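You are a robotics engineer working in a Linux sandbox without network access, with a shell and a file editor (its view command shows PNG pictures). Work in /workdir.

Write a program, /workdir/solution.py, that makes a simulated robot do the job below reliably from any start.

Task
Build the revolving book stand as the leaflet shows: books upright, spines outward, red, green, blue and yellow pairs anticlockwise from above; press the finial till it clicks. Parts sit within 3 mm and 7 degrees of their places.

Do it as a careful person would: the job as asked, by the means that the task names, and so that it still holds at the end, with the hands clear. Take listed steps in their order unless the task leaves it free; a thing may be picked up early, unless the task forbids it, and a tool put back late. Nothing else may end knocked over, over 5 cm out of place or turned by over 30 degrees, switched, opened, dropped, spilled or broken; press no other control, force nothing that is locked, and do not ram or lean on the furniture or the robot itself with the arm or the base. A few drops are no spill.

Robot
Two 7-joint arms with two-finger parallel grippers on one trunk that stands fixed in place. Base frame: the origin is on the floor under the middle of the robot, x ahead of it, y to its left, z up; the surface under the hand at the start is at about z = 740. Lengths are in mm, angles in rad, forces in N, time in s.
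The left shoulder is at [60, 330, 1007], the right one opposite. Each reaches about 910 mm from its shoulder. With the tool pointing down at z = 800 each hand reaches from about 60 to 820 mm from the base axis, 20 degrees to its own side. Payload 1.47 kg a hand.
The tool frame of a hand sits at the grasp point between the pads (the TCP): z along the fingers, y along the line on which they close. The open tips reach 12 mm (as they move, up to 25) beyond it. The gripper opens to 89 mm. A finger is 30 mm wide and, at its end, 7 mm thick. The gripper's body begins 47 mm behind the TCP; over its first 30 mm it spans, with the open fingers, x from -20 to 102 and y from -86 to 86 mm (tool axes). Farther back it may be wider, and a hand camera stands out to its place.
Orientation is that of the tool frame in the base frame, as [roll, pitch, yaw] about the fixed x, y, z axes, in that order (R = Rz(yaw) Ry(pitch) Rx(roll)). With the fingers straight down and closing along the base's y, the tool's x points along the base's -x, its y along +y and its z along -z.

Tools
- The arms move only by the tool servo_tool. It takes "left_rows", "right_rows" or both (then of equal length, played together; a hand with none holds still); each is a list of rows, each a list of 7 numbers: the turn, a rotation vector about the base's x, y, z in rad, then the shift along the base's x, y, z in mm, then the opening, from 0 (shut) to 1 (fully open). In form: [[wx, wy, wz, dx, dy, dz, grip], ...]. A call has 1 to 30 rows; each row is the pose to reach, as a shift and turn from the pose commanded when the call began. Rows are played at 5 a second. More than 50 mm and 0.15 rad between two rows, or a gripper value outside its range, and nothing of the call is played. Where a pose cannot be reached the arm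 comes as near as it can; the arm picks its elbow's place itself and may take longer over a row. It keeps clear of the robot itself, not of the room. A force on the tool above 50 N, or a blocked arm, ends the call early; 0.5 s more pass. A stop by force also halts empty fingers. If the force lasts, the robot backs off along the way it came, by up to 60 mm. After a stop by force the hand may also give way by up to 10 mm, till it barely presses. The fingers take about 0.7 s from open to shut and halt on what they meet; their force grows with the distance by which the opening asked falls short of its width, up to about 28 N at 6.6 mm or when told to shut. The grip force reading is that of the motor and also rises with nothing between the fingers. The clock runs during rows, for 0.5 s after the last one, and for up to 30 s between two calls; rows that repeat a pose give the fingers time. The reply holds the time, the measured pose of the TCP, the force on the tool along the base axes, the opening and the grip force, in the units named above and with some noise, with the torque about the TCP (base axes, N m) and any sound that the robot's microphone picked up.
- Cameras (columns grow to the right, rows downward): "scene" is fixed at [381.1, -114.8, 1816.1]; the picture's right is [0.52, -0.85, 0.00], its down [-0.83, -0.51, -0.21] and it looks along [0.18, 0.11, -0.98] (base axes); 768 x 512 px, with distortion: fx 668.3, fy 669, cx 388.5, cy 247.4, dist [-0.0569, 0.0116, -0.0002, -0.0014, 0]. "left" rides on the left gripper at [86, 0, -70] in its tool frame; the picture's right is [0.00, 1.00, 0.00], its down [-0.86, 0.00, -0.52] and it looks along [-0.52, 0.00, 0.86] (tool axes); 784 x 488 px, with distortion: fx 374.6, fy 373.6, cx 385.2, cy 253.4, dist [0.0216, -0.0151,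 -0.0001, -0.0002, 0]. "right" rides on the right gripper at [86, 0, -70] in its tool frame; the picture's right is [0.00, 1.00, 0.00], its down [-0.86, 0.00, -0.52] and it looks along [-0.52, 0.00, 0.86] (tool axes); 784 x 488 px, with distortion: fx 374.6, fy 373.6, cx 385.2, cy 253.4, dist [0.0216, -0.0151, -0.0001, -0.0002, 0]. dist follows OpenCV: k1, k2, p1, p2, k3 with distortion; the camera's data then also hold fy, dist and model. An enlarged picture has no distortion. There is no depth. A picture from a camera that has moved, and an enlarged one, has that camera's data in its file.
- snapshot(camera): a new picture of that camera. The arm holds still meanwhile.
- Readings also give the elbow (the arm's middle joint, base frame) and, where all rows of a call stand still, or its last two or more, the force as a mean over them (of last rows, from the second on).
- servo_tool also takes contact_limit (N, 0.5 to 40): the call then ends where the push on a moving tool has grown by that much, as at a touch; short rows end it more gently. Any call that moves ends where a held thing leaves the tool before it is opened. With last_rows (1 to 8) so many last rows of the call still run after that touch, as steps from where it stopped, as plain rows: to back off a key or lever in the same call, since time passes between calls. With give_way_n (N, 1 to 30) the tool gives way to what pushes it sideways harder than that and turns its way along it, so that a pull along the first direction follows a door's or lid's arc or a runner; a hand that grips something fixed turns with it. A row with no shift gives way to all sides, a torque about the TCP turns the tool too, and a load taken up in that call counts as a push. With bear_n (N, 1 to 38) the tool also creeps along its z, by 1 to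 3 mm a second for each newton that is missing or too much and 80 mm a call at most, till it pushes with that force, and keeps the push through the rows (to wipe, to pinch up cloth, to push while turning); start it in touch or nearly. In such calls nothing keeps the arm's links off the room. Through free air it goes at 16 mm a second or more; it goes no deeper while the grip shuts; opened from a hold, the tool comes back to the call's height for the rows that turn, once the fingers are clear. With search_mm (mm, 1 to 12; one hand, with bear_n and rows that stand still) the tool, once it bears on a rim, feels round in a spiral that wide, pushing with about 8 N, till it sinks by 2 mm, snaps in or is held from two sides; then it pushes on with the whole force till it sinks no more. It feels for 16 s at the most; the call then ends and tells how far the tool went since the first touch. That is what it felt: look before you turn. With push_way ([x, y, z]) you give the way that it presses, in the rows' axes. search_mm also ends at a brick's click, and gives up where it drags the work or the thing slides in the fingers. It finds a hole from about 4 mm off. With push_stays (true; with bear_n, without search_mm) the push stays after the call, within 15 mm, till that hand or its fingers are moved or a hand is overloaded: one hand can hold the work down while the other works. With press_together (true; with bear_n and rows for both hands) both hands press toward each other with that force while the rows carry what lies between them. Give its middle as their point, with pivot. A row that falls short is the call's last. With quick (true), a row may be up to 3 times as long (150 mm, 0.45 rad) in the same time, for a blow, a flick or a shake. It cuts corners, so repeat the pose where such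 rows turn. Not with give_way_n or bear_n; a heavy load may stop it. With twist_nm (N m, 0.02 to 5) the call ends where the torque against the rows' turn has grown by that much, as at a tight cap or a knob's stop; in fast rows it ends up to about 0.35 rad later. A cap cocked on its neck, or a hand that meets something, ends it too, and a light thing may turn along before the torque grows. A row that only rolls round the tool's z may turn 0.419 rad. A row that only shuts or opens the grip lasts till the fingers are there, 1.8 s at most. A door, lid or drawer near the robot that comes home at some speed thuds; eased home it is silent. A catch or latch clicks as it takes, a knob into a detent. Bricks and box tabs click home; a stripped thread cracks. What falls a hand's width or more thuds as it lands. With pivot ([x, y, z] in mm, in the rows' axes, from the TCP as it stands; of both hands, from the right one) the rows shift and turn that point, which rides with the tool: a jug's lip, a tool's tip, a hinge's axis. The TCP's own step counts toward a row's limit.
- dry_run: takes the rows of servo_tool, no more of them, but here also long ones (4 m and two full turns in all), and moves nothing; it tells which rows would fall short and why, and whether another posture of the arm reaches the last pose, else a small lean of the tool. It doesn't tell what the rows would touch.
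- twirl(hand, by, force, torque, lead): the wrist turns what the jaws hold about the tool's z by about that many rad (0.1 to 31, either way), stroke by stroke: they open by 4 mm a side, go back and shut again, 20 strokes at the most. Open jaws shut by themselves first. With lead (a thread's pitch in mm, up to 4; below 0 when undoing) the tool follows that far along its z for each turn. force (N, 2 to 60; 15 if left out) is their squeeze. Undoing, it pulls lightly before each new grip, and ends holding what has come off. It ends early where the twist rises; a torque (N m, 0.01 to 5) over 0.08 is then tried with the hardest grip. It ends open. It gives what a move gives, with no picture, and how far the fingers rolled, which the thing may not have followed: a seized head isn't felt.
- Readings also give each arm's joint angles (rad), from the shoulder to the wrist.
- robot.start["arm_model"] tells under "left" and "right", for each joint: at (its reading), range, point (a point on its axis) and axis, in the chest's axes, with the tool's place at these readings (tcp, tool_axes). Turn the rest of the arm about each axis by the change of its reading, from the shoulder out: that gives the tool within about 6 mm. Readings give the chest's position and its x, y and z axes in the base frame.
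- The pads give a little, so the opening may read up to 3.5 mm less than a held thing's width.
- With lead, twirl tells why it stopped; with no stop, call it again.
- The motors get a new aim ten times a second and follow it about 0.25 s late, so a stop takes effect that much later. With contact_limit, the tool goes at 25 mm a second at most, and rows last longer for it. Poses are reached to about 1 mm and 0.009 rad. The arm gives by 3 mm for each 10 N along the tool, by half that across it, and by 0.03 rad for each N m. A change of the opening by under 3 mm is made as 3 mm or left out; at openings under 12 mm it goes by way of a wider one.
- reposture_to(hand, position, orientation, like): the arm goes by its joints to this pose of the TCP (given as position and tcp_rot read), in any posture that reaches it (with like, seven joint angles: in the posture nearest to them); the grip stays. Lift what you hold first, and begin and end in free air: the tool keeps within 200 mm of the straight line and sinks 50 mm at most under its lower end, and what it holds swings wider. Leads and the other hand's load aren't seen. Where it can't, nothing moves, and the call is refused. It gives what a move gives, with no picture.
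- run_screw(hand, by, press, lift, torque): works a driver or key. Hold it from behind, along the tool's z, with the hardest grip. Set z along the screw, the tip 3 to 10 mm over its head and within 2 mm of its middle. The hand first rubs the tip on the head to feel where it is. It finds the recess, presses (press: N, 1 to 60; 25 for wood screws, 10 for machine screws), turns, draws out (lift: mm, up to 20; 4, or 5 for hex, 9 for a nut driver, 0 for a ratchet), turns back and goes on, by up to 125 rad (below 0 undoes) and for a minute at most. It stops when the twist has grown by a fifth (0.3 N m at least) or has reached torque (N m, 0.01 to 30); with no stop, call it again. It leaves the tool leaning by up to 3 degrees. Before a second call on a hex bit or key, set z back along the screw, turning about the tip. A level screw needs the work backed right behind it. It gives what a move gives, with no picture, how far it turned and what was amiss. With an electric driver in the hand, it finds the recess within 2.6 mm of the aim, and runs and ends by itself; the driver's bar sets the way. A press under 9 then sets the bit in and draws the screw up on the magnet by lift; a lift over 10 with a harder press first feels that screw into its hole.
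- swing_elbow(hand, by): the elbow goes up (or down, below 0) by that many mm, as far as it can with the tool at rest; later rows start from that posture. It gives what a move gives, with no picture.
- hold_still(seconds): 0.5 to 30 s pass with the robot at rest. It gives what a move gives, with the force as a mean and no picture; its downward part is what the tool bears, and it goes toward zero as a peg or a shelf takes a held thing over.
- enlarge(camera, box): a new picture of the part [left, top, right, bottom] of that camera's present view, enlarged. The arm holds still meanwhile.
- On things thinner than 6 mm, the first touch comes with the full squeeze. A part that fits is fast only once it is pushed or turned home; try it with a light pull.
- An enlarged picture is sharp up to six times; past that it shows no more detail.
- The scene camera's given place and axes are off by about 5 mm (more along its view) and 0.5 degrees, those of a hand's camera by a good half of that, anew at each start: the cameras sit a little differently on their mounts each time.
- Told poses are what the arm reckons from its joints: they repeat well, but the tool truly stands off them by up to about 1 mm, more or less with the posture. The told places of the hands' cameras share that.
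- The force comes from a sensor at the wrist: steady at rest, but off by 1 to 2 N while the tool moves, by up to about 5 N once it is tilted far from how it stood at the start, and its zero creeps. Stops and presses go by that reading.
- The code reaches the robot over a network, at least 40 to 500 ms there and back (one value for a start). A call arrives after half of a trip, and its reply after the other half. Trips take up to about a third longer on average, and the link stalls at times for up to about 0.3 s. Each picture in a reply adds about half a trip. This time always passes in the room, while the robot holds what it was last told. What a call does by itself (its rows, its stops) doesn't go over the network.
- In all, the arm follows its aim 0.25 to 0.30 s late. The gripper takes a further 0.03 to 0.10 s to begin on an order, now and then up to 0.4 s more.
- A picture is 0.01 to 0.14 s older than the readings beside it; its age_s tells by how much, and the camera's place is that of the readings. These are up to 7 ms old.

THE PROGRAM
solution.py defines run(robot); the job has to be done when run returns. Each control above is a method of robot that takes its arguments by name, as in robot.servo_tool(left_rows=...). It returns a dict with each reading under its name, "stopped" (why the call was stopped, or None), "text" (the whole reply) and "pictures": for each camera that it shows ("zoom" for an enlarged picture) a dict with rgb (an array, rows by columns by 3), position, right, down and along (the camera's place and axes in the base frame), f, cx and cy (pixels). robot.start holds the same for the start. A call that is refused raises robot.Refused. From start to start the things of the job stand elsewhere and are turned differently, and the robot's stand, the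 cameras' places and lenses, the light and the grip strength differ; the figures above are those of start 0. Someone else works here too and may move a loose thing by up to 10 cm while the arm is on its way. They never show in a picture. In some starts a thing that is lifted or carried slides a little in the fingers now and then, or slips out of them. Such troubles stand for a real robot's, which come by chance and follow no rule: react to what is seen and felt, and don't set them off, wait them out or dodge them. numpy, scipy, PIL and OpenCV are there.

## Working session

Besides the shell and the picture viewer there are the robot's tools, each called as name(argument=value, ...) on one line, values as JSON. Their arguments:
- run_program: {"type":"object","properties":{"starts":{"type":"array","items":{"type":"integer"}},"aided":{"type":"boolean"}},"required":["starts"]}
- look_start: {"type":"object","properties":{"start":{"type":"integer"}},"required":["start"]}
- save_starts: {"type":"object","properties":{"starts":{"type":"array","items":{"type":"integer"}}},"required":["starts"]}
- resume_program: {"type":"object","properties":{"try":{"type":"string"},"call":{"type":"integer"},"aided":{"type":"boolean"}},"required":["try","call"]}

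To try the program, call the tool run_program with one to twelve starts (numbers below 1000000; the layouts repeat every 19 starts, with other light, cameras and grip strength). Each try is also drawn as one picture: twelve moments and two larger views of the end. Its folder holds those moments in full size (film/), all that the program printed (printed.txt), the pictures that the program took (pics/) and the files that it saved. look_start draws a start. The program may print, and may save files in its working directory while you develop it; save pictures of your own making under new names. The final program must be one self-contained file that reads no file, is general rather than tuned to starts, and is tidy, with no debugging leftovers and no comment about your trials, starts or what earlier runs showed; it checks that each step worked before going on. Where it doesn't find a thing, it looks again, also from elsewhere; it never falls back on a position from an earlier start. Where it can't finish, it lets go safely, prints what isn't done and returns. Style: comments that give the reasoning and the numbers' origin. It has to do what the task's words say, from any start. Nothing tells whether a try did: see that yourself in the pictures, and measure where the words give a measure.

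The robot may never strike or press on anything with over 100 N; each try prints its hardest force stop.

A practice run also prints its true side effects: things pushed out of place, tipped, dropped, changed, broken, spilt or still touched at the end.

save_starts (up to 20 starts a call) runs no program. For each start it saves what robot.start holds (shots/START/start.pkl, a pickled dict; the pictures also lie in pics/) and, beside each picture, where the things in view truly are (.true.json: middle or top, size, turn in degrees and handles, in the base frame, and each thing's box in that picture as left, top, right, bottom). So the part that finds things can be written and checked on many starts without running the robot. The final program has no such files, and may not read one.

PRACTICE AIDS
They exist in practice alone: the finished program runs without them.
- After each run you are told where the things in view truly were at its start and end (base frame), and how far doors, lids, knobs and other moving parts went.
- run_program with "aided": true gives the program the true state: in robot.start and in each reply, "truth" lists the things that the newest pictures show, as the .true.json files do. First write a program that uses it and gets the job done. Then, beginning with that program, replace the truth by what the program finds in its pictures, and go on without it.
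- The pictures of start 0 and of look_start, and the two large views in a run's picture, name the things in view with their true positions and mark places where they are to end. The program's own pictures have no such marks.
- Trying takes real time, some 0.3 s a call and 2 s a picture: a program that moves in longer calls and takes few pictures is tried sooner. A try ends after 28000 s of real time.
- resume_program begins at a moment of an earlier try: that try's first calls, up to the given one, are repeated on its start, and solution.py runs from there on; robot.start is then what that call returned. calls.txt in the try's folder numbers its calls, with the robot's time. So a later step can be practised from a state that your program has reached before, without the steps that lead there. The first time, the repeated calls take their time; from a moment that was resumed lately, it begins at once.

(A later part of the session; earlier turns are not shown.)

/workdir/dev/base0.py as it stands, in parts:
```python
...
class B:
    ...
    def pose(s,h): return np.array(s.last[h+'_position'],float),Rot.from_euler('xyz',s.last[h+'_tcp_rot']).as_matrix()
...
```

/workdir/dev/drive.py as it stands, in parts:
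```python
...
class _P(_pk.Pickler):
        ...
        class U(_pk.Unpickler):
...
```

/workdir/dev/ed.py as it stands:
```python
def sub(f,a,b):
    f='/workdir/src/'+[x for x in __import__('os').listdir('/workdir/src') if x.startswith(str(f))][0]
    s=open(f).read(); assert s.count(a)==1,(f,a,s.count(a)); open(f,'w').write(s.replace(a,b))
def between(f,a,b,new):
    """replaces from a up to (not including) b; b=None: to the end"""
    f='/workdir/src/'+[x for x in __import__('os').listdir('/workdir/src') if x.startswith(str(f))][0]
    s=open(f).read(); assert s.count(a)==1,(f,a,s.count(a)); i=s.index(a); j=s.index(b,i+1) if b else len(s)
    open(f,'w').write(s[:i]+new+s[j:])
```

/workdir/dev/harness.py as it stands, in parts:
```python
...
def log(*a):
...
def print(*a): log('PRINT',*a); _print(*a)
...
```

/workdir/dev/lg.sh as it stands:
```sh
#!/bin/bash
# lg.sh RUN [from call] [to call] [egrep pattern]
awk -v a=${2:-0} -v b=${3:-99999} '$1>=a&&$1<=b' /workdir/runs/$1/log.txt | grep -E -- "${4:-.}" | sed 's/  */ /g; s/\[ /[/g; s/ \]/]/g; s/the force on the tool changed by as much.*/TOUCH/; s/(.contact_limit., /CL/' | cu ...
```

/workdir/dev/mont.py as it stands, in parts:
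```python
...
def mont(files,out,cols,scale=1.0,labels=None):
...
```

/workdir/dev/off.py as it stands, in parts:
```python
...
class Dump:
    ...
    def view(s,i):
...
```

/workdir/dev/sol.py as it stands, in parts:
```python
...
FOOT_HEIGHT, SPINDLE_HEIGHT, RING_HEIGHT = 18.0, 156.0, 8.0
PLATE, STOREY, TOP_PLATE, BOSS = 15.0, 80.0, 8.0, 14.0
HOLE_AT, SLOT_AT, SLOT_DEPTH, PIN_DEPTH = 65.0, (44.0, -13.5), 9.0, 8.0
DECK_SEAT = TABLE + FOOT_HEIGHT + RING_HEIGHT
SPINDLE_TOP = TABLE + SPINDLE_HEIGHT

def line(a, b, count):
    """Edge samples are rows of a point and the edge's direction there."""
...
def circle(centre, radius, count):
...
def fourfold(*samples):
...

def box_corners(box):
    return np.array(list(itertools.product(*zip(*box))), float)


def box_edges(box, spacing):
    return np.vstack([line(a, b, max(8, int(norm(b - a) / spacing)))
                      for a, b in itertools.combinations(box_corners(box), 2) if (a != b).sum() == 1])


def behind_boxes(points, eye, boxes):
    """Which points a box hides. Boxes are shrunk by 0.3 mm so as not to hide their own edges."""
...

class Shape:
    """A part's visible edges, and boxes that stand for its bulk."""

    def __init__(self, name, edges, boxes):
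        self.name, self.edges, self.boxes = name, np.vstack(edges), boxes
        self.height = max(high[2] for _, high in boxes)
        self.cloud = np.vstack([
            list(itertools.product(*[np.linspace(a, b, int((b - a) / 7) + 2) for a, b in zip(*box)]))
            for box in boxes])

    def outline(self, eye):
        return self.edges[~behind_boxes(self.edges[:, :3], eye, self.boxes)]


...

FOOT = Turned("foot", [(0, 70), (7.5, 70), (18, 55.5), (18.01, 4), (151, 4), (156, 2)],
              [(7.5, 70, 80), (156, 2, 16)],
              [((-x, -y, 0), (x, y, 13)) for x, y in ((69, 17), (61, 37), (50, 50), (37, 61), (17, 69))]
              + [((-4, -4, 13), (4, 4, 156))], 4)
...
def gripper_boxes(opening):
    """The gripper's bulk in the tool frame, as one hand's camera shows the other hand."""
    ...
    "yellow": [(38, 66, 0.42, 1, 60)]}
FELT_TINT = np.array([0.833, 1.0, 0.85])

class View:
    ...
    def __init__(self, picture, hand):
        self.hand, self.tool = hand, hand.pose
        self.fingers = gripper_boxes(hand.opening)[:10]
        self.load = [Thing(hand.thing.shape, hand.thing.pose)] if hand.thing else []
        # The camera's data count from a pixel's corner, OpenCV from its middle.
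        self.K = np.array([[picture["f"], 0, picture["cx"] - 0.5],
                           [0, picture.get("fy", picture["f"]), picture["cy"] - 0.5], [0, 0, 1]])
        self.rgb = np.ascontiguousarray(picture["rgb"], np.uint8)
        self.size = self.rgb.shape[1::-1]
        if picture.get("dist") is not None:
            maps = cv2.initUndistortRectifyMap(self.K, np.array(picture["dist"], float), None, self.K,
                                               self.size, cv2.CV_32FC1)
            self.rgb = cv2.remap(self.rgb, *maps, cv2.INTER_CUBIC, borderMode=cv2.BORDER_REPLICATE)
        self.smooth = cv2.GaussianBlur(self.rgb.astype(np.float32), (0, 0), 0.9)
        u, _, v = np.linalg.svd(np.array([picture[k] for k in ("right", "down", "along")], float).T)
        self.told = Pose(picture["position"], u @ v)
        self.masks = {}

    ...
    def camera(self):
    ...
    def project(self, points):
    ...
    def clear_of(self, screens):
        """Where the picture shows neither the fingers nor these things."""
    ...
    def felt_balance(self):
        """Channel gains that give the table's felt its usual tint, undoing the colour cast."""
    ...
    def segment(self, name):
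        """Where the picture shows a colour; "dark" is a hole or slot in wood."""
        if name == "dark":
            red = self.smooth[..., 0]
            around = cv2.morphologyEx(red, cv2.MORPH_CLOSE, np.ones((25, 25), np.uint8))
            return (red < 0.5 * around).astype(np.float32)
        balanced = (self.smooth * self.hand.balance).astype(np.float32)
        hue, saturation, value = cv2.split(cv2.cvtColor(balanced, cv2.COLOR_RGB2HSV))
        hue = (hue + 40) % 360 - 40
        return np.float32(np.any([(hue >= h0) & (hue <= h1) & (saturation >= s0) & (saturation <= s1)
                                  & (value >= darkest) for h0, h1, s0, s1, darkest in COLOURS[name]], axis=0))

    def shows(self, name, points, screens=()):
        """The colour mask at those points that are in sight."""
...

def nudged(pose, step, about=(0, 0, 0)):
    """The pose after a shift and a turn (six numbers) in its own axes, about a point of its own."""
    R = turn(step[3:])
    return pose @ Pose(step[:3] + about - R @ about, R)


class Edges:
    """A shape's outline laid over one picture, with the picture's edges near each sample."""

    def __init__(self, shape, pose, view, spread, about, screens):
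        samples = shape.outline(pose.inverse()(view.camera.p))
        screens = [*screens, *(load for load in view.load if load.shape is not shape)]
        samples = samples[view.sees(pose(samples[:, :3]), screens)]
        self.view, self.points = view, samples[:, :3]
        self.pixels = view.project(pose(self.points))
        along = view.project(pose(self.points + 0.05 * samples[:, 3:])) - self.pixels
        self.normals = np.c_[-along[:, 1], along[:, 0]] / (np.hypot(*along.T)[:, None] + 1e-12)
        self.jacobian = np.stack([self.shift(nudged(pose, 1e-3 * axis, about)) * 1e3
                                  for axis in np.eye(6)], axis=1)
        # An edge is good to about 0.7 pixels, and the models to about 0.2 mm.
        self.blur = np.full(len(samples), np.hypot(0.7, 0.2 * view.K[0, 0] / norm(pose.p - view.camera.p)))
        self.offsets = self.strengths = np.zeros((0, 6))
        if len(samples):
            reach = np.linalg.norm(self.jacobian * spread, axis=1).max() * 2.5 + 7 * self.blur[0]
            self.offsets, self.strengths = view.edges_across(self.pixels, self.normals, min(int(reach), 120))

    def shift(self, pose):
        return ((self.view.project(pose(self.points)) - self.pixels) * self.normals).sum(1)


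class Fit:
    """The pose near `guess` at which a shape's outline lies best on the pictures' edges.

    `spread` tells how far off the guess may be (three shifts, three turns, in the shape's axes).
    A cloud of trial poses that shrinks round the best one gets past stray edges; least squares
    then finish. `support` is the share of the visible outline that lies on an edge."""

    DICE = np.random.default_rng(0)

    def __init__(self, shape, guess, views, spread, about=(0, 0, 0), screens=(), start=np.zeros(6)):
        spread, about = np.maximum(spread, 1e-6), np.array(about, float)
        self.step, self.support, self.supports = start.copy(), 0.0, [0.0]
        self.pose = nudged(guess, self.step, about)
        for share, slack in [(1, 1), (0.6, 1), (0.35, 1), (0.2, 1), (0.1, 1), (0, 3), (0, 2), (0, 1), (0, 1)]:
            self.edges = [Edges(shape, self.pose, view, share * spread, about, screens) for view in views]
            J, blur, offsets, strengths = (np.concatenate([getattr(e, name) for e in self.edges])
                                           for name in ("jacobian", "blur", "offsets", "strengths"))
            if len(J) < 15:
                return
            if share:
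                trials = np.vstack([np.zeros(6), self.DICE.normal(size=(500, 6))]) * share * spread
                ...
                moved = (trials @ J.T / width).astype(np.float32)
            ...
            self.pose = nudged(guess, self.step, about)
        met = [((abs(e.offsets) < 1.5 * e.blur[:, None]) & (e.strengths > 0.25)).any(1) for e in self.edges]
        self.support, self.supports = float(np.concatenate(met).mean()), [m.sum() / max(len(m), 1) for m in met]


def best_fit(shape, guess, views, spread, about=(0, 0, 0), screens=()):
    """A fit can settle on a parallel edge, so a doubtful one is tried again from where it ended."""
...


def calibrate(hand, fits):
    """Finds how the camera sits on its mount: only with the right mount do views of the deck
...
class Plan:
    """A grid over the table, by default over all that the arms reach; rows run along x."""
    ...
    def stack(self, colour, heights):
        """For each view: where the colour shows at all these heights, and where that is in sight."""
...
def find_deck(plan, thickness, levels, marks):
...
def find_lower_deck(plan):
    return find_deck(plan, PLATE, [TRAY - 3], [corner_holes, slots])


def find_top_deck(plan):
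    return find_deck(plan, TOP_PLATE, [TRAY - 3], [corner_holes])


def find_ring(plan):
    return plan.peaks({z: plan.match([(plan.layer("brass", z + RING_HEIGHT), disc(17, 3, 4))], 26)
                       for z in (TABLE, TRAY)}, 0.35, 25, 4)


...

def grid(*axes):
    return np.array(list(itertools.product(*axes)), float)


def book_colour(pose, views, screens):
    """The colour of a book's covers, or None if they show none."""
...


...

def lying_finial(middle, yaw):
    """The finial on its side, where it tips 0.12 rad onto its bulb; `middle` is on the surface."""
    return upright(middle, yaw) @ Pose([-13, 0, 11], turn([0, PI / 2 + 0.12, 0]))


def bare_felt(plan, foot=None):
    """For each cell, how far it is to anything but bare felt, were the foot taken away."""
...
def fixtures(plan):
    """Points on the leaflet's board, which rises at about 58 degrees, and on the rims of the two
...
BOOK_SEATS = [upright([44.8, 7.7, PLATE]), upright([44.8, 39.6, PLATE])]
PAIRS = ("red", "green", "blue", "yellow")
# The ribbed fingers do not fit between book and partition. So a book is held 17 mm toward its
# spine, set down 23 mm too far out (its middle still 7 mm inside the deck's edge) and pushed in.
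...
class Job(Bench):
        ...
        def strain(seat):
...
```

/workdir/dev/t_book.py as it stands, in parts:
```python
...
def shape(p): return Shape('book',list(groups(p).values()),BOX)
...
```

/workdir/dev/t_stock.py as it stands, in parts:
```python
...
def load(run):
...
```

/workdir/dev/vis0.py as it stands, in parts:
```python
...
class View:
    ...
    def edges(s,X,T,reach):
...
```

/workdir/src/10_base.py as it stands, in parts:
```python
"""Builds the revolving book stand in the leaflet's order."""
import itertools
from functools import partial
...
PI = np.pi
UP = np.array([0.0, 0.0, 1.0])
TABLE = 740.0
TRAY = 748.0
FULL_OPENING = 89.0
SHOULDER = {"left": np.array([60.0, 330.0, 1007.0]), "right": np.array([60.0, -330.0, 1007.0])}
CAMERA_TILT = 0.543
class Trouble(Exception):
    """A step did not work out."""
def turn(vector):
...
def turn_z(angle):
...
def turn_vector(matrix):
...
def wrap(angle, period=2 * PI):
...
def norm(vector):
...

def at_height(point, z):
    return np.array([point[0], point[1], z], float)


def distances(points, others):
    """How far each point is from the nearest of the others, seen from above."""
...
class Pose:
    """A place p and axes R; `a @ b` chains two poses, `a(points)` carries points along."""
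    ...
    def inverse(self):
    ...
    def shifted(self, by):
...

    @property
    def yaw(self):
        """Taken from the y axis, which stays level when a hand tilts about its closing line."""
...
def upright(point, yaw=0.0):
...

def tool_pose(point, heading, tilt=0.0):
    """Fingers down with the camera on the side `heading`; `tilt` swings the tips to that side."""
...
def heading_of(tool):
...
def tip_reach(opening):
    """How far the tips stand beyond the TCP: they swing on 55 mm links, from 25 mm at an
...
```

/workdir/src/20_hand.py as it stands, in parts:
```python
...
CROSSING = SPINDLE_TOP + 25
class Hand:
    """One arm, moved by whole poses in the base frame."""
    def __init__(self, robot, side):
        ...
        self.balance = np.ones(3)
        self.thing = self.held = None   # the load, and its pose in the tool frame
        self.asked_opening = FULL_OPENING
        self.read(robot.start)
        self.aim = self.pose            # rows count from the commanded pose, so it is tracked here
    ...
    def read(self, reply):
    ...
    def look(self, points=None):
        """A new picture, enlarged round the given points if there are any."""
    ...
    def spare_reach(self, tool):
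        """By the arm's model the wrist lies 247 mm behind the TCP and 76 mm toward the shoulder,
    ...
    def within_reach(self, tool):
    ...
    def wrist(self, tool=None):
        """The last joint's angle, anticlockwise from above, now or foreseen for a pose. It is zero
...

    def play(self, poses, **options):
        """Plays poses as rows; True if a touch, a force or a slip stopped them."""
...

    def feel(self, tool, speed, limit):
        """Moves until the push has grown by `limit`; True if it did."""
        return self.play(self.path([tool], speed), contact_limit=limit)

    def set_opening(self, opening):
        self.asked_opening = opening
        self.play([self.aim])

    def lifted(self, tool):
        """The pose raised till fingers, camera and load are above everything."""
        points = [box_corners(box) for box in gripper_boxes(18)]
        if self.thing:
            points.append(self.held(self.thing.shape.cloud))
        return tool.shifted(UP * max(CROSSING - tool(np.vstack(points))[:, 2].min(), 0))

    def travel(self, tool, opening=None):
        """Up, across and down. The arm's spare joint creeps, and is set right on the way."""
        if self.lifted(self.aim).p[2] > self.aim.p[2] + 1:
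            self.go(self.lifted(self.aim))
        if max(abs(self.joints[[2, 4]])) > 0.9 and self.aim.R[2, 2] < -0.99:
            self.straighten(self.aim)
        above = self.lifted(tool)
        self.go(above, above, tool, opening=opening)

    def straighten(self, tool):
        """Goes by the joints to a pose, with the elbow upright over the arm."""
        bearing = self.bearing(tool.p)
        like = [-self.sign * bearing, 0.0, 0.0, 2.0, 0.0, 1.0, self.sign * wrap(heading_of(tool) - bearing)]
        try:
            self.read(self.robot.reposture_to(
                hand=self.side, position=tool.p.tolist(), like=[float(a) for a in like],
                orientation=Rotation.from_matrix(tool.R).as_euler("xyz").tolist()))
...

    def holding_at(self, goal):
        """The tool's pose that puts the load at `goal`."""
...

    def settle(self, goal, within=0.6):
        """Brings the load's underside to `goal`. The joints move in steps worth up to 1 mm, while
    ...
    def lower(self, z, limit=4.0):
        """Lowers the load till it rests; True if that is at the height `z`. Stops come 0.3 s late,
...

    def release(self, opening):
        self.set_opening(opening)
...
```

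View /workdir/start0/pics/000_scene.png

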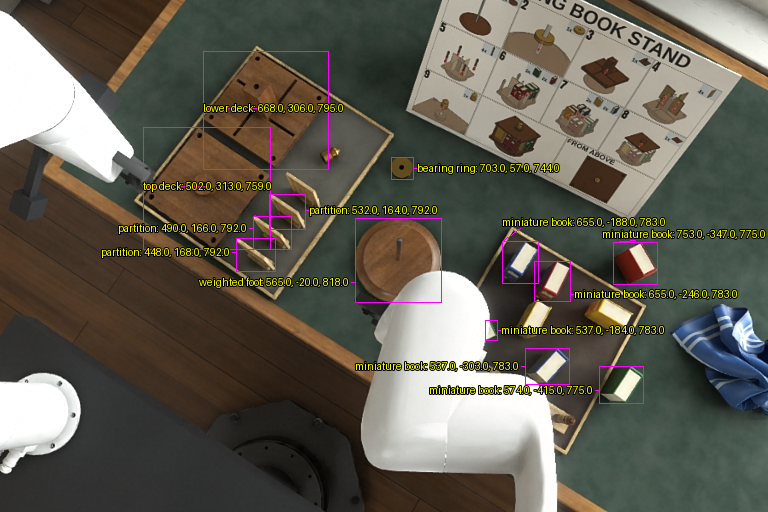

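```bash
cd /workdir && cp -r src dev/src_011 && cd dev && cat > e1.py <<'E'
from ed import *
# ---- base
sub(10,'''def at_height(point, z):''','''def unit(vector):
    return vector / norm(vector)


def grid(*axes):
    return np.stack(np.meshgrid(*axes, indexing="ij"), axis=-1).reshape(-1, len(axes)).astype(float)


def at_height(point, z):''')
sub(10,'''    @property
    def yaw(self):''','''    def angle_to(self, other):
        return norm(turn_vector(self.R @ other.R.T))

    @property
    def yaw(self):''')
sub(10,'''def tool_pose(point''','''def nudged(pose, step, about=(0, 0, 0)):
    """The pose after a shift and a turn (six numbers) in its own axes, about a point of its own."""
    R = turn(step[3:])
    return pose @ Pose(np.add(step[:3], about) - R @ about, R)


def tool_pose(point''')
between(14,'def nudged(','class Edges','')
between(16,'def grid(','def book_colour','')
# ---- shapes
between(12,'def box_corners','def box_edges','''def box_corners(box):
    return grid(*zip(*box))


''')
between(12,'class Shape:','    def outline(self, eye):\n        r, _','''def gap_to(points, pose, boxes):
    """The gap between boxes at a pose and the nearest of these points."""
    q = pose.inverse()(points)
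    return min(np.linalg.norm(np.maximum(np.maximum(low - q, q - high), 0), axis=1).min() for low, high in boxes)


class Shape:
    """A part's colour, its visible edges, boxes that block the view, and points that fill its bulk."""

    def __init__(self, name, colour, edges, boxes, bulk=None):
        self.name, self.colour, self.edges, self.boxes = name, colour, np.vstack(edges), boxes
        self.cloud = np.vstack([grid(*[np.linspace(a, b, int((b - a) / 7) + 2) for a, b in zip(*box)])
                                for box in bulk or boxes])
        self.middle = UP * self.cloud[:, 2].max() / 2

    @property
    def size(self):
        return np.ptp(self.cloud, axis=0)

    def outline(self, eye):
        return self.edges[~behind_boxes(self.edges[:, :3], eye, self.boxes)]


class Turned(Shape):
    """A turned part, from its profile of (z, radius); its outline depends on the viewpoint."""

    def __init__(self, name, colour, profile, rims, boxes, spacing):
        super().__init__(name, colour, [circle((0, 0, z), r, count) for z, r, count in rims], boxes)
        self.profile = np.array(profile, float)
        self.flank = np.vstack([line((r0, 0, z0), (r1, 0, z1), max(1, int((z1 - z0) / spacing)))
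                                for (z0, r0), (z1, r1) in zip(profile, profile[1:]) if z1 - z0 > 1])
        self.cloud = np.vstack([circle((0, 0, z), r, 4 * int(r / 4 + 2))[:, :3]
                                for a, b in zip(self.profile, self.profile[1:])
                                for z, r in np.linspace(a, b, int(norm(b - a) / 7) + 2)])

''')
between(12,'FOOT = Turned',None,'''FOOT = Turned("foot", "wood", [(0, 70), (7.5, 70), (18, 55.5), (18.01, 4), (151, 4), (156, 2)],
              [(7.5, 70, 80), (156, 2, 16)],
              [((-x, -y, 0), (x, y, 13)) for x, y in ((69, 17), (61, 37), (50, 50), (37, 61), (17, 69))]
              + [((-4, -4, 13), (4, 4, 156))], 4)
RING = Turned("bearing ring", "brass", [(0, 18), (8, 18)], [(0, 18, 40), (8, 18, 60), (8, 4.4, 30)],
              [((-16, -16, 0), (16, 16, 8))], 3)
LOWER_DECK = Shape("lower deck", "wood", [
    fourfold(line((75, -75, 15), (75, 75, 15), 24), line((75, -75, 0), (75, 75, 0), 8),
             circle((HOLE_AT, HOLE_AT, 15), 4.25, 16),
             line((18, -10.75, 15), (70, -10.75, 15), 10), line((18, -16.25, 15), (70, -16.25, 15), 10),
             line((15.5, -15.5, 95), (15.5, 15.5, 95), 8)),
    circle((0, 0, 95), 4.55, 24)],
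    [((-75, -75, 0), (75, 75, 15)), ((-15.5, -15.5, 15), (15.5, 15.5, 95))])
TOP_DECK = Shape("top deck", "wood", [
    fourfold(line((75, -75, 8), (75, 75, 8), 24), line((75, -75, 0), (75, 75, 0), 8),
             circle((HOLE_AT, HOLE_AT, 8), 4.75, 20)),
    circle((0, 0, 22), 18, 30), circle((0, 0, 22), 4.4, 24)],
    [((-75, -75, 0), (75, 75, 8)), ((-13, -13, 8), (13, 13, 22))])
PARTITION_BOX = ((-25.85, -2.5, 0.1), (25.85, 2.5, 88.9))
PARTITION = Shape("partition", "pale", [box_edges(PARTITION_BOX, 5)], [PARTITION_BOX])
POST = Turned("post", "wood",
              [(0, 2), (4, 3.9), (8, 3.9), (8.01, 6.7), (17, 6.7), (19, 4.8), (22, 6.3), (26, 4.6), (42, 6.2),
               (54, 6.2), (70, 4.7), (75, 6.3), (79, 4.8), (81, 6.7), (89, 6.7), (89.01, 3.9), (94, 3.9),
               (98.2, 2.2)],
              [(8.01, 6.7, 30), (89, 6.7, 36), (98.2, 2.2, 16)], [((-6.5, -6.5, 0), (6.5, 6.5, 98))], 2.5)
FINIAL = Turned("finial", "brass", [(0, 11), (13, 11), (15.5, 5.8), (21, 9.7), (24, 9.9), (31, 4)],
                [(0, 11, 40), (0, 4.2, 20), (13, 11, 40), (31, 4, 12)], [((-10, -10, 0), (10, 10, 31))], 1.2)
# A book's spine faces its +x and bears a label near the top. The pages lie a little inside the covers.
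BOOK = Shape("book", "white", [
    *[line((-25, y, z), (23, y, z), 8) for y in (-12.05, 12.05) for z in (0.3, 70.1)],
    *[line((-23, y, 69.2), (21, y, 69.2), 14) for y in (-9.85, 9.85)],
    *[line((x, -9.5, z), (x, 9.5, z), 10) for x, z in ((-23.5, 1.5), (-23.5, 68.5), (21.3, 69.2), (24.7, 0.5))],
    *[line((x, side * y, 0), (x, side * y, 70), 8)
      for x, y in ((-24.2, 9.7), (-24.9, 11.9), (22.8, 12.1)) for side in (-1, 1)],
    line((24.2, -11, 69.3), (24.2, 11, 69.3), 5),
    *[line((25, -8.6, z), (25, 8.6, z), 8) for z in (44.3, 60.3)],
    *[line((25, y, 44.3), (25, y, 60.3), 5) for y in (-8.6, 8.6)]],
    [((-23.2, -11.6, 1.4), (24.4, 11.6, 68.3))], bulk=[((-25, -12, 0), (25, 12, 70))])
SAME_UPSIDE_DOWN = (RING, PARTITION, POST)


def finger_boxes(opening):
    """The fingers' bulk in the tool frame, as one hand's camera shows the other hand."""
    gap, tip = opening / 2, tip_reach(opening)
    finger = [((-15, gap, tip - 42), (15, gap + 6.5, tip)),                  # the thin end
              ((-8.5, gap, tip - 18), (8.5, gap + 15, tip - 7.5)),           # the rib on its back
              ((-15, gap, tip - 52), (15, gap + 15, tip - 18)),
              ((-15, gap, tip - 55), (15, gap + 20, tip - 41)),              # the linkage
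              ((-15, gap + 3, tip - 75), (15, gap + 36, tip - 52)),
              ((-15, gap + 20, tip - 85), (15, min(gap + 60, 86), tip - 62))]
    return finger + [((low[0], -high[1], low[2]), (high[0], -low[1], high[2])) for low, high in finger]


# Palm, wrist, camera and the camera's bracket.
BODY_BOXES = [((-28, -60, -85), (28, 60, -47)), ((-53, -55, -300), (42, 55, -83)),
              ((74, -16, -100), (110, 16, -58)), ((30, -10, -130), (90, 10, -80))]


def lowest(pose, boxes):
    return pose(np.vstack([box_corners(box) for box in boxes]))[:, 2].min()


class Thing:
    """A part and where it was last seen or put."""

    def __init__(self, shape, pose, cover=None):
        self.shape, self.pose, self.cover = shape, pose, cover
        self.home = None    # where it was last taken from
        self.seat = None    # its pose on the lower deck, once it is there

    def at(self, pose):
        return Thing(self.shape, pose, self.cover)

    @property
    def colours(self):
        return [self.shape.colour, self.cover] if self.cover else [self.shape.colour]

    @property
    def cloud(self):
        return self.pose(self.shape.cloud)

    @property
    def middle(self):
        return self.pose(self.shape.middle)

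    @property
    def bottom(self):
        return self.cloud[:, 2].min()

    @property
    def top(self):
        return self.cloud[:, 2].max()

    @property
    def stands(self):
        return self.pose.R[2, 2] > 0.85

    @property
    def slant(self):
        """The turn, in its own axes, that would lay it flat on its lowest face."""
        up = self.pose.R[2]
        return np.cross(np.sign(up) * (abs(up) == abs(up).max()), up)

    def turn_by(self, vector):
        self.pose = nudged(self.pose, np.r_[0, 0, 0, vector], self.shape.middle)

    def simplify(self):
        """Of poses that look alike, takes the one with z upward and, for a turned part, y level."""
        if self.shape in SAME_UPSIDE_DOWN and self.pose.R[2, 2] < -0.1:
            self.turn_by([0, PI, 0])
        if isinstance(self.shape, Turned) and not self.stands:
            self.turn_by([0, 0, np.arctan2(-self.pose.R[2, 1], -self.pose.R[2, 0])])

    def __str__(self):
        return f"{self.cover} {self.shape.name}" if self.cover else self.shape.name
''')
# ---- view
sub(14,'gripper_boxes(hand.opening)[:10]','finger_boxes(hand.opening)')
sub(14,'[Thing(hand.thing.shape, hand.thing.pose)]','[hand.thing.at(hand.thing.pose)]')
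sub(14,'load.shape is not shape','load.shape.name != shape.name')
E
python3 e1.py; W=230 ./lg.sh 011_start2 0 9999 'left the tool' ; W=200 ./lg.sh 011_start9 79 99 ' o |SEE_LOAD' | cut -c1-150 | sed -n 5,9p; python3 - <<'E'
import pickle
d=pickle.load(open('/workdir/shots/0/start.pkl','rb'))
print(d['arm_model']['left'].keys() if isinstance(d['arm_model']['left'],dict) else 0)
print(d['arm_model']['left'])
E
```

```text
445 832 . r ser 4 [0. 0. 25.] -> [366.9, -321.3, 848.8] F [0.5, 0.1, -0.7] o 0.00 j357 [0.02 0.01 2.35] {'stopped': 'stopped in row 4 (right hand): the held thing left the tool; the commanded pose is now the measured one', 'stoppe
445 832 PRINT blue book 1, attempt 1: the right arm was stopped: stopped in row 4 (right hand): the held thing left the tool; the commanded pose is now the measured one
590 1114 . r ser 12 [-137.8 370.6 -0.5] -> [485.9, -60.9, 998.9] F [0.9, 0.1, -0.4] o 0.00 j357 [-0.25 0.02 -0.98] {'stopped': 'stopped in row 7 (right hand): the held thing left the tool; the commanded pose is now the measured on
590 1114 PRINT yellow book 2, attempt 1: the right arm was stopped: stopped in row 7 (right hand): the held thing left the tool; the commanded pose is now the measured one
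86 208 . l ser 1 [0. 0. 0.] -> [388.8, 95.7, 835.0] F [0.8, 0.6, 0.1] o 4.80 j357 [-0.09 -0. -0.94] 
87 209 . l ser 4 [0. 0. 25.] -> [389.2, 95.5, 860.1] F [0.4, 0.3, -0.3] o 4.80 j357 [-0.09 -0.01 -0.94] 
88 211 . l ser 5 [0. 0. 148.9] -> [388.8, 95.4, 1009.2] F [0.3, 0.5, -0.1] o 4.80 j357 [-0.12 -0.03 -0.92] 
89 215 . l ser 15 [37.8 -192.8 -0.3] -> [427.0, -97.5, 1008.0] F [0.1, 0.5, 0.1] o 4.80 j357 [0.02 0. 0.87] 
91 217 . l ser 4 [4.3 -1.4 -123.1] -> [431.5, -98.6, 885.2] F [0.3, 0.6, 0.0] o 4.80 j357 [0.02 -0. 0.86] 
dict_keys(['at', 'range', 'point', 'axis', 'slides', 'tcp', 'tool_axes'])
{'at': [1.17391, -0.60737, -0.84614, 2.11324, -0.44419, 1.47079, -2.66826], 'range': [[-3.05433, 3.05433], [-2.02458, 2.05949], [-3.05433, 3.05433], [-0.05236, 3.15905], [-3.05433, 3.05433], [-1.65806, 3.10669], [-3.05433, 3.05433]], 'point': [[60.0, 330.0, 0.0], [60.0, 330.0, 0.0], [-4.6, 484.2, 240.6], [42.7, 473.0, 260.5], [367.3, 344.1, 295.9], [367.3, 344.1, 295.9], [435.0, 309.4, 198.9]], 'axis': [[0.0, 0.0, -1.0], [0.9222, 0.3866, 0.0], [0.2206, -0.5263, -0.8212], [0.3737, 0.8233, -0.4273], [-0.8855, 0.4538, 0.0998], [0.4561, 0.8899, 0.0003], [-0.0001, -0.0003, 1.0]], 'slides': [False, False, False, False, False, False, False], 'tcp': [435.0, 309.5, 49.1], 'tool_axes': [[-1.0, 0.0003, -0.0001], [0.0003, 1.0, 0.0003], [0.0001, 0.0003, -1.0]]}
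```

```bash
cd /workdir/dev && export OMP_NUM_THREADS=1 OPENBLAS_NUM_THREADS=1; W=60 ./lg.sh 011_start9 274 513 'fit#.* book \[[0-9]+, ' ; W=60 ./lg.sh 011_start4 274 613 'fit#.* book \[[0-9]+, '
```

```text
278 510 fit#186 book [84, 85] s=0.80 [424.57 -413.11 747.22]
308 560 fit#198 book [92, 93] s=0.92 [504.48 -296.01 746.61]
338 608 fit#210 book [100, 101] s=0.77 [504.7 -412.11 748.19
367 654 fit#222 book [108, 109] s=0.77 [430.14 -236.09 746.4
397 705 fit#234 book [116, 117] s=0.81 [592.79 -366.51 738.6
428 757 fit#246 book [124, 125] s=0.88 [504.5 -238.06 746.46
458 806 fit#258 book [132, 133] s=0.81 [412.36 -296.09 746.4
487 853 fit#270 book [140, 141] s=0.85 [504.54 -354.07 747.7
```

```bash
cd /workdir/dev && export OMP_NUM_THREADS=1 OPENBLAS_NUM_THREADS=1; python3 ov.py 011_start9 8 170 186:0 198:0 210:0 222:0 234:0 246:0 258:0 270:0
```

```text
(no output)
```

View /workdir/dev/a.png

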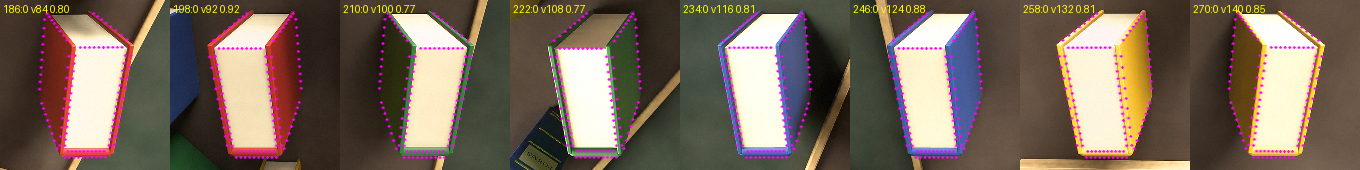

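```bash
cd /workdir/dev && export OMP_NUM_THREADS=1 OPENBLAS_NUM_THREADS=1; cat > t_label.py <<'E'
from off import *
out=[];lab=[]
for run in ('011_start9','011_start2'):
    D=Dump(run); L=open(D.dir+'/log.txt').read().split('\n')
    ks=[int(L[i-1].split('fit#')[1].split()[0]) for i,l in enumerate(L) if 'SEE_BOOK' in l][1::4]
    for k in ks:
        f=D.fits[k]; v=D.view(f['views'][0]); p=Pose(*f['pose'])
        z,y=np.mgrid[75:-5:-.33,-20:20:.33]; U=v.project(p(np.c_[np.full(z.size,25),y.ravel(),z.ravel()])).astype(np.float32)
        out.append(cv2.remap(v.rgb,U[:,0].reshape(z.shape),U[:,1].reshape(z.shape),cv2.INTER_CUBIC)); lab.append('')
mont(out,'/workdir/dev/a.png',8,1,lab)
E
python3 t_label.py
```

```text
(no output)
```

View /workdir/dev/a.png

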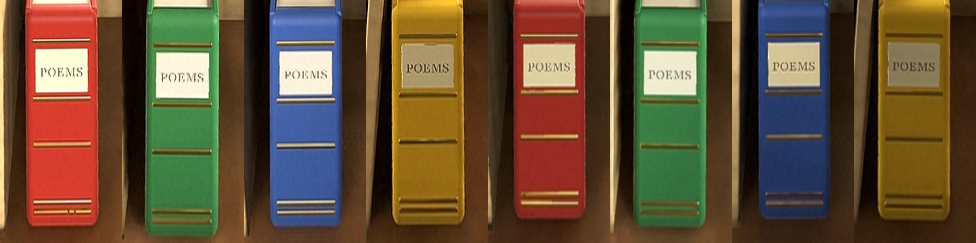

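```bash
cd /workdir/dev && cat > e2.py <<'E'
from ed import *
# ---- view
sub(14,'''        """Where the picture shows a colour; "dark" is a hole or slot in wood."""''','''        """Where the picture shows a colour; "dark" is a hole or slot in wood, "vivid" the saturation."""''')
sub(14,'''        hue = (hue + 40) % 360 - 40
''','''        if name == "vivid":
            return saturation
        hue = (hue + 40) % 360 - 40
''')
sub(14,'''        self.view, self.points = view, samples[:, :3]
''','''        self.view, self.points, self.directions = view, samples[:, :3], samples[:, 3:]
''')
sub(14,'''pose(self.points + 0.05 * samples[:, 3:])''','''pose(self.points + 0.05 * self.directions)''')
sub(14,'''then finish. `support` is the share of the visible outline that lies on an edge."""''','''then finish. `met` tells which samples of the visible outline lie on an edge, and `support`
    their share: under 0.35 where the thing is not, 0.45 to 0.98 where it is."""''')
sub(14,'''self.step, self.support, self.supports = start.copy(), 0.0, [0.0]''','''self.step, self.support, self.met = start.copy(), 0.0, np.zeros(0, bool)''')
between(14,'        met = [((abs','def best_fit','''        self.met = ((abs(offsets) < 1.5 * blur[:, None]) & (strengths > 0.25)).any(1)
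        self.support = float(self.met.mean())

    def traced(self):
        """The samples that met an edge in the one view, each moved exactly onto that edge."""
        edges = self.edges[0]
        across = edges.jacobian[:, :3]
        moved = edges.points + across * (self.matched / ((across ** 2).sum(1) + 1e-9))[:, None]
        return np.c_[moved, edges.directions][self.met & (abs(self.matched) < 1.5 * edges.blur)]


''')
# ---- find
sub(16,'find_deck(plan, PLATE, [TRAY - 3], ','find_deck(plan, PLATE, [TRAY - 3, DECK_SEAT], ')
sub(16,'find_deck(plan, TOP_PLATE, [TRAY - 3], ','find_deck(plan, TOP_PLATE, [TRAY - 3, POST_TIPS], ')
sub(12,'''SPINDLE_TOP = TABLE''','''TOP_SEAT = DECK_SEAT + PLATE + STOREY
POST_TIPS = TOP_SEAT + 10
SPINDLE_TOP = TABLE''')
sub(16,'''for z in (TABLE, TRAY)}, 0.35, 25, 4)''','''for z in (TABLE, TRAY, TABLE + FOOT_HEIGHT)}, 0.35, 25, 4)''')
between(16,'def book_colour','def lying_finial','''def odds_map(view, thing, others):
    """1 where the picture shows a thing's colours, 0 where it does not, 0.5 where that tells nothing:
    behind or on known things, outside the picture, and in patches too wide to be this thing."""
    odds = 0.5 - 0.5 * view.clear_of(others)
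    across = 1.7 * np.median(thing.shape.size) * view.K[0, 0] / (view.camera.p[2] - TABLE)
    for colour in thing.colours:
        mask = view.mask(colour)
        wide = cv2.morphologyEx(mask, cv2.MORPH_OPEN, np.ones((int(across) | 1,) * 2, np.uint8))
        unclaimed = view.clear_of([other for other in others if colour in other.colours]) * (1 - wide)
        odds = np.maximum(odds, mask * (0.5 + 0.5 * unclaimed))
    return np.pad(cv2.GaussianBlur(odds, (0, 0), 2)[1:-1, 1:-1], 1, constant_values=0.5)


def find_fallen(thing, views, others):
    """Poses of a thing that may lie anyhow: it has to fit inside its colour's patch in every
    view. Random poses are tried in the space where the patches meet, and the best are bred on."""
    maps = [odds_map(view, thing, others) for view in views]

    def odds(points):
        cells = (np.clip(view.project(points) + 0.5, 0, np.subtract(view.size, 1)).astype(int).T for view in views)
        votes = np.array([odds[v, u] - 0.5 for odds, (u, v) in zip(maps, cells)])
        return votes.sum(0) / (abs(votes).sum(0) + 0.25) - (points[:, 2] < TABLE - 1)

    def rate(middles, turns):
        points = middles[:, None] + body @ turns.transpose(0, 2, 1)
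        return odds(points.reshape(-1, 3)).reshape(len(middles), -1).mean(1)

    half = thing.shape.size / 2 * ((0.6, 0.6, 1) if isinstance(thing.shape, Turned) else 1) - 1
    body = grid(*[np.linspace(-h, h, int(h / 9) + 2) for h in half])
    space = grid(range(190, 950, 6), range(-760, 560, 6), TABLE + np.array([4, 12, 22, 34, 47, 65, 90, 125]))
    seeds = space[odds(space) > 0.45]
    if not len(seeds):
        return []
    dice, count = Fit.DICE, 6000
    squarely = Rotation.create_group("O").as_matrix()[dice.integers(24, size=count)]
    turns = turn(dice.normal(size=(count, 3)) * dice.random((count, 1)) ** 2) @ turn(
        UP * dice.uniform(0, 2 * PI, (count, 1))) @ squarely
    middles = seeds[dice.integers(len(seeds), size=count)]
    scores, found = rate(middles, turns), []
    for _ in range(12):
        middle, R = middles[scores.argmax()], turns[scores.argmax()]
        # Later picks are steered toward other places.
        scores[scores.argmax()] = -9
        scores -= 0.04 * (np.linalg.norm(middles - middle, axis=1) < 40)
        for size in (1, 0.8, 0.6, 0.4, 0.3, 0.2, 0.1):
            steps = np.vstack([np.zeros(6), dice.normal(size=(200, 6))]) * size
            brood = middle + 7 * steps[:, :3], turn(0.25 * steps[:, 3:]) @ R
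            rated = rate(*brood)
            middle, R = (trials[rated.argmax()] for trials in brood)
        if rated.max() > 0.3:
            found.append((0.4 + 0.2 * rated.max(), Pose(middle - R @ thing.shape.middle, R)))
    return found


def read_book(book, views, screens):
    """Tells a book's cover by its colour, and turns its pose the right way round and up."""
    def share(name, points):
        shown = np.concatenate([view.shows(name, book.pose(points), [book, *screens]) for view in views])
        return shown.mean() if len(shown) > 5 else np.nan

    covers = grid(np.linspace(-20, 20, 9), (-11.7, 11.7), (20, 35, 45, 55, 62, 69.5))
    most, cover = max((np.nan_to_num(share(name, covers)), name) for name in PAIRS)
    book.cover = cover if most > 0.2 else None
    # The spine is bound in the covers' colour while the other end shows the pages. Both ends
    # are sampled at the same distance from the middle of the pages, which lies at x = -1.1.
    end = np.vstack([grid((23.6, 24.4, 25.2), np.linspace(-6, 6, 7), (0.3, 69.7)),
                     grid((26.3,), np.linspace(-6, 6, 5), (5, 30, 35, 40, 65))])
    if share(cover, end * (-1, 1, 1) - (1.1, 0, 0)) > share(cover, end - (1.1, 0, 0)):
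        book.pose = book.pose @ upright([-2.2, 0, 0], PI)
    # The paper label is paler than any cover.
    low, middle, high = (share("vivid", grid((25.2,), np.linspace(-6, 6, 5), z + np.linspace(-4, 4, 4)))
                         for z in (18, 35, 52))
    if low < middle - 0.15 and high > middle - 0.1:
        book.turn_by([PI, 0, 0])


''')
sub(14,'FELT_TINT =','PAIRS = ("red", "green", "blue", "yellow")\nFELT_TINT =')
# ---- hand
sub(20,'''        self.thing = self.held = None   # the load, and its pose in the tool frame
''','''        self.thing = self.held = None   # the load, and its pose in the tool frame
        self.grasp = self.trace = None  # how it was taken, and where its edges showed just then
''')
between(20,'    def play(self','    def feel(','''    def strain(self, tool):
        """How awkward a pose is. The wrist bends with ease only to point the tool away from the arm."""
        ahead, aside, _ = tool.R[:, 2] @ turn_z(self.bearing(tool.p))
        return abs(self.wrist(tool)) + 3 * abs(aside) + 6 * max(-ahead, 0)

    def room(self, points, tool, opening):
        """The least margin of a pose, up to 15 mm: to these points, the table, and the arm's limits."""
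        own = tool.inverse()(points)
        near = np.vstack([points[((own > (-68, -101, -315)) & (own < (125, 101, 40))).all(1)], np.zeros(3)])
        return min(15, gap_to(near, tool, finger_boxes(opening) + BODY_BOXES), lowest(tool, BODY_BOXES) - TRAY,
                   self.spare_reach(tool) - 4, 50 * (2.95 - abs(self.wrist(tool))))

    def play(self, poses, **options):
        """Plays poses as rows; True if a touch or a force stopped them."""
        while poses:
            # 20 rows keep a call's turn under half a revolution, where rotation vectors wrap.
            part, poses, start = poses[:20], poses[20:], self.aim
            rows = np.array([np.r_[turn_vector(q.R @ start.R.T).round(3), (q.p - start.p).round(1),
                                   self.asked_opening / FULL_OPENING] for q in part])
            self.read(self.robot.servo_tool(**{f"{self.side}_rows": rows.tolist()}, **options))
            by, shift, stopped = rows[-1, :3], rows[-1, 3:6], self.reply["stopped"] or ""
            if self.thing and (self.opening < self.grasp.width / 2 or "left the tool" in stopped):
                thing, self.thing, self.aim = self.thing, None, self.pose
                raise Trouble(f"the {thing} slipped out of the fingers")
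            if "bear_n" in options or (stopped and "contact_limit" not in options):
                self.aim = self.pose
            else:
                # After a touch the commanded pose lies on the line, as far along as the tool got.
                share = (self.pose.p - start.p) @ shift / (shift @ shift + 1e-9) if stopped else 1
                self.aim = Pose(start.p + share * shift, turn(np.clip(share, 0, 1) * by) @ start.R)
            if stopped:
                return True
        return False

    def leg(self, start, stop, speed, via=()):
        """A way in steps of one row, turning in the sense that keeps the wrist off its end."""
        by = self.wrist(stop) - self.wrist(start) + self.bearing(stop.p) - self.bearing(start.p)
        lean = turn_vector(turn_z(-by) @ stop.R @ start.R.T)
        corners = np.vstack([start.p, *via, stop.p])
        run = np.r_[0, np.linalg.norm(np.diff(corners, axis=0), axis=1).cumsum()]
        count = int(max(run[-1] / (speed / 5), np.hypot(by, norm(lean)) / 0.14)) + 1
        return [self.within_reach(Pose([np.interp(share * run[-1], run, axis) for axis in corners.T],
                                       turn_z(share * by) @ turn(share * lean) @ start.R))
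                for share in np.arange(1, count + 1) / count]

    def go(self, *stops, via=(), speed=220.0, opening=None):
        """Moves through free air; `via` are points on the way to the first stop."""
        if opening is not None:
            self.asked_opening = opening
        poses, force = self.leg(self.aim, stops[0], speed, via), self.force
        poses += [pose for start, stop in zip(stops, stops[1:]) for pose in self.leg(start, stop, speed)]
        for _ in range(2):
            if self.play(poses + poses[-1:]):
                raise Trouble(f"the {self.side} arm was stopped: {self.reply['stopped']}")
            if norm(self.pose.p - self.aim.p) < 5 and self.pose.angle_to(self.aim) < 0.04:
                # Readings scatter round the commanded pose, so leaning on them keeps the reckoning true.
                self.aim = Pose(0.85 * self.aim.p + 0.15 * self.pose.p,
                                turn(0.15 * turn_vector(self.pose.R @ self.aim.R.T)) @ self.aim.R)
                return
            self.aim = self.pose
            if norm(self.force - force) > 8:
                break
            poses = self.leg(self.aim, stops[-1], speed / 2)
        raise Trouble(f"the {self.side} arm fell short of its aim")

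''')
between(20,'    def feel(','    def straighten','''    def feel(self, tool, speed, limit):
        """Moves until the push has grown by `limit`; True if it did."""
        return self.play(self.leg(self.aim, tool, speed), contact_limit=limit)

    def set_opening(self, opening):
        self.asked_opening = min(opening, FULL_OPENING)
        self.play([self.aim])

    def lifted(self, tool, level=CROSSING):
        """The pose raised till fingers, camera and load are above a level."""
        low = lowest(tool, finger_boxes(18) + BODY_BOXES)
        if self.thing:
            low = min(low, self.thing.at(tool @ self.held).bottom)
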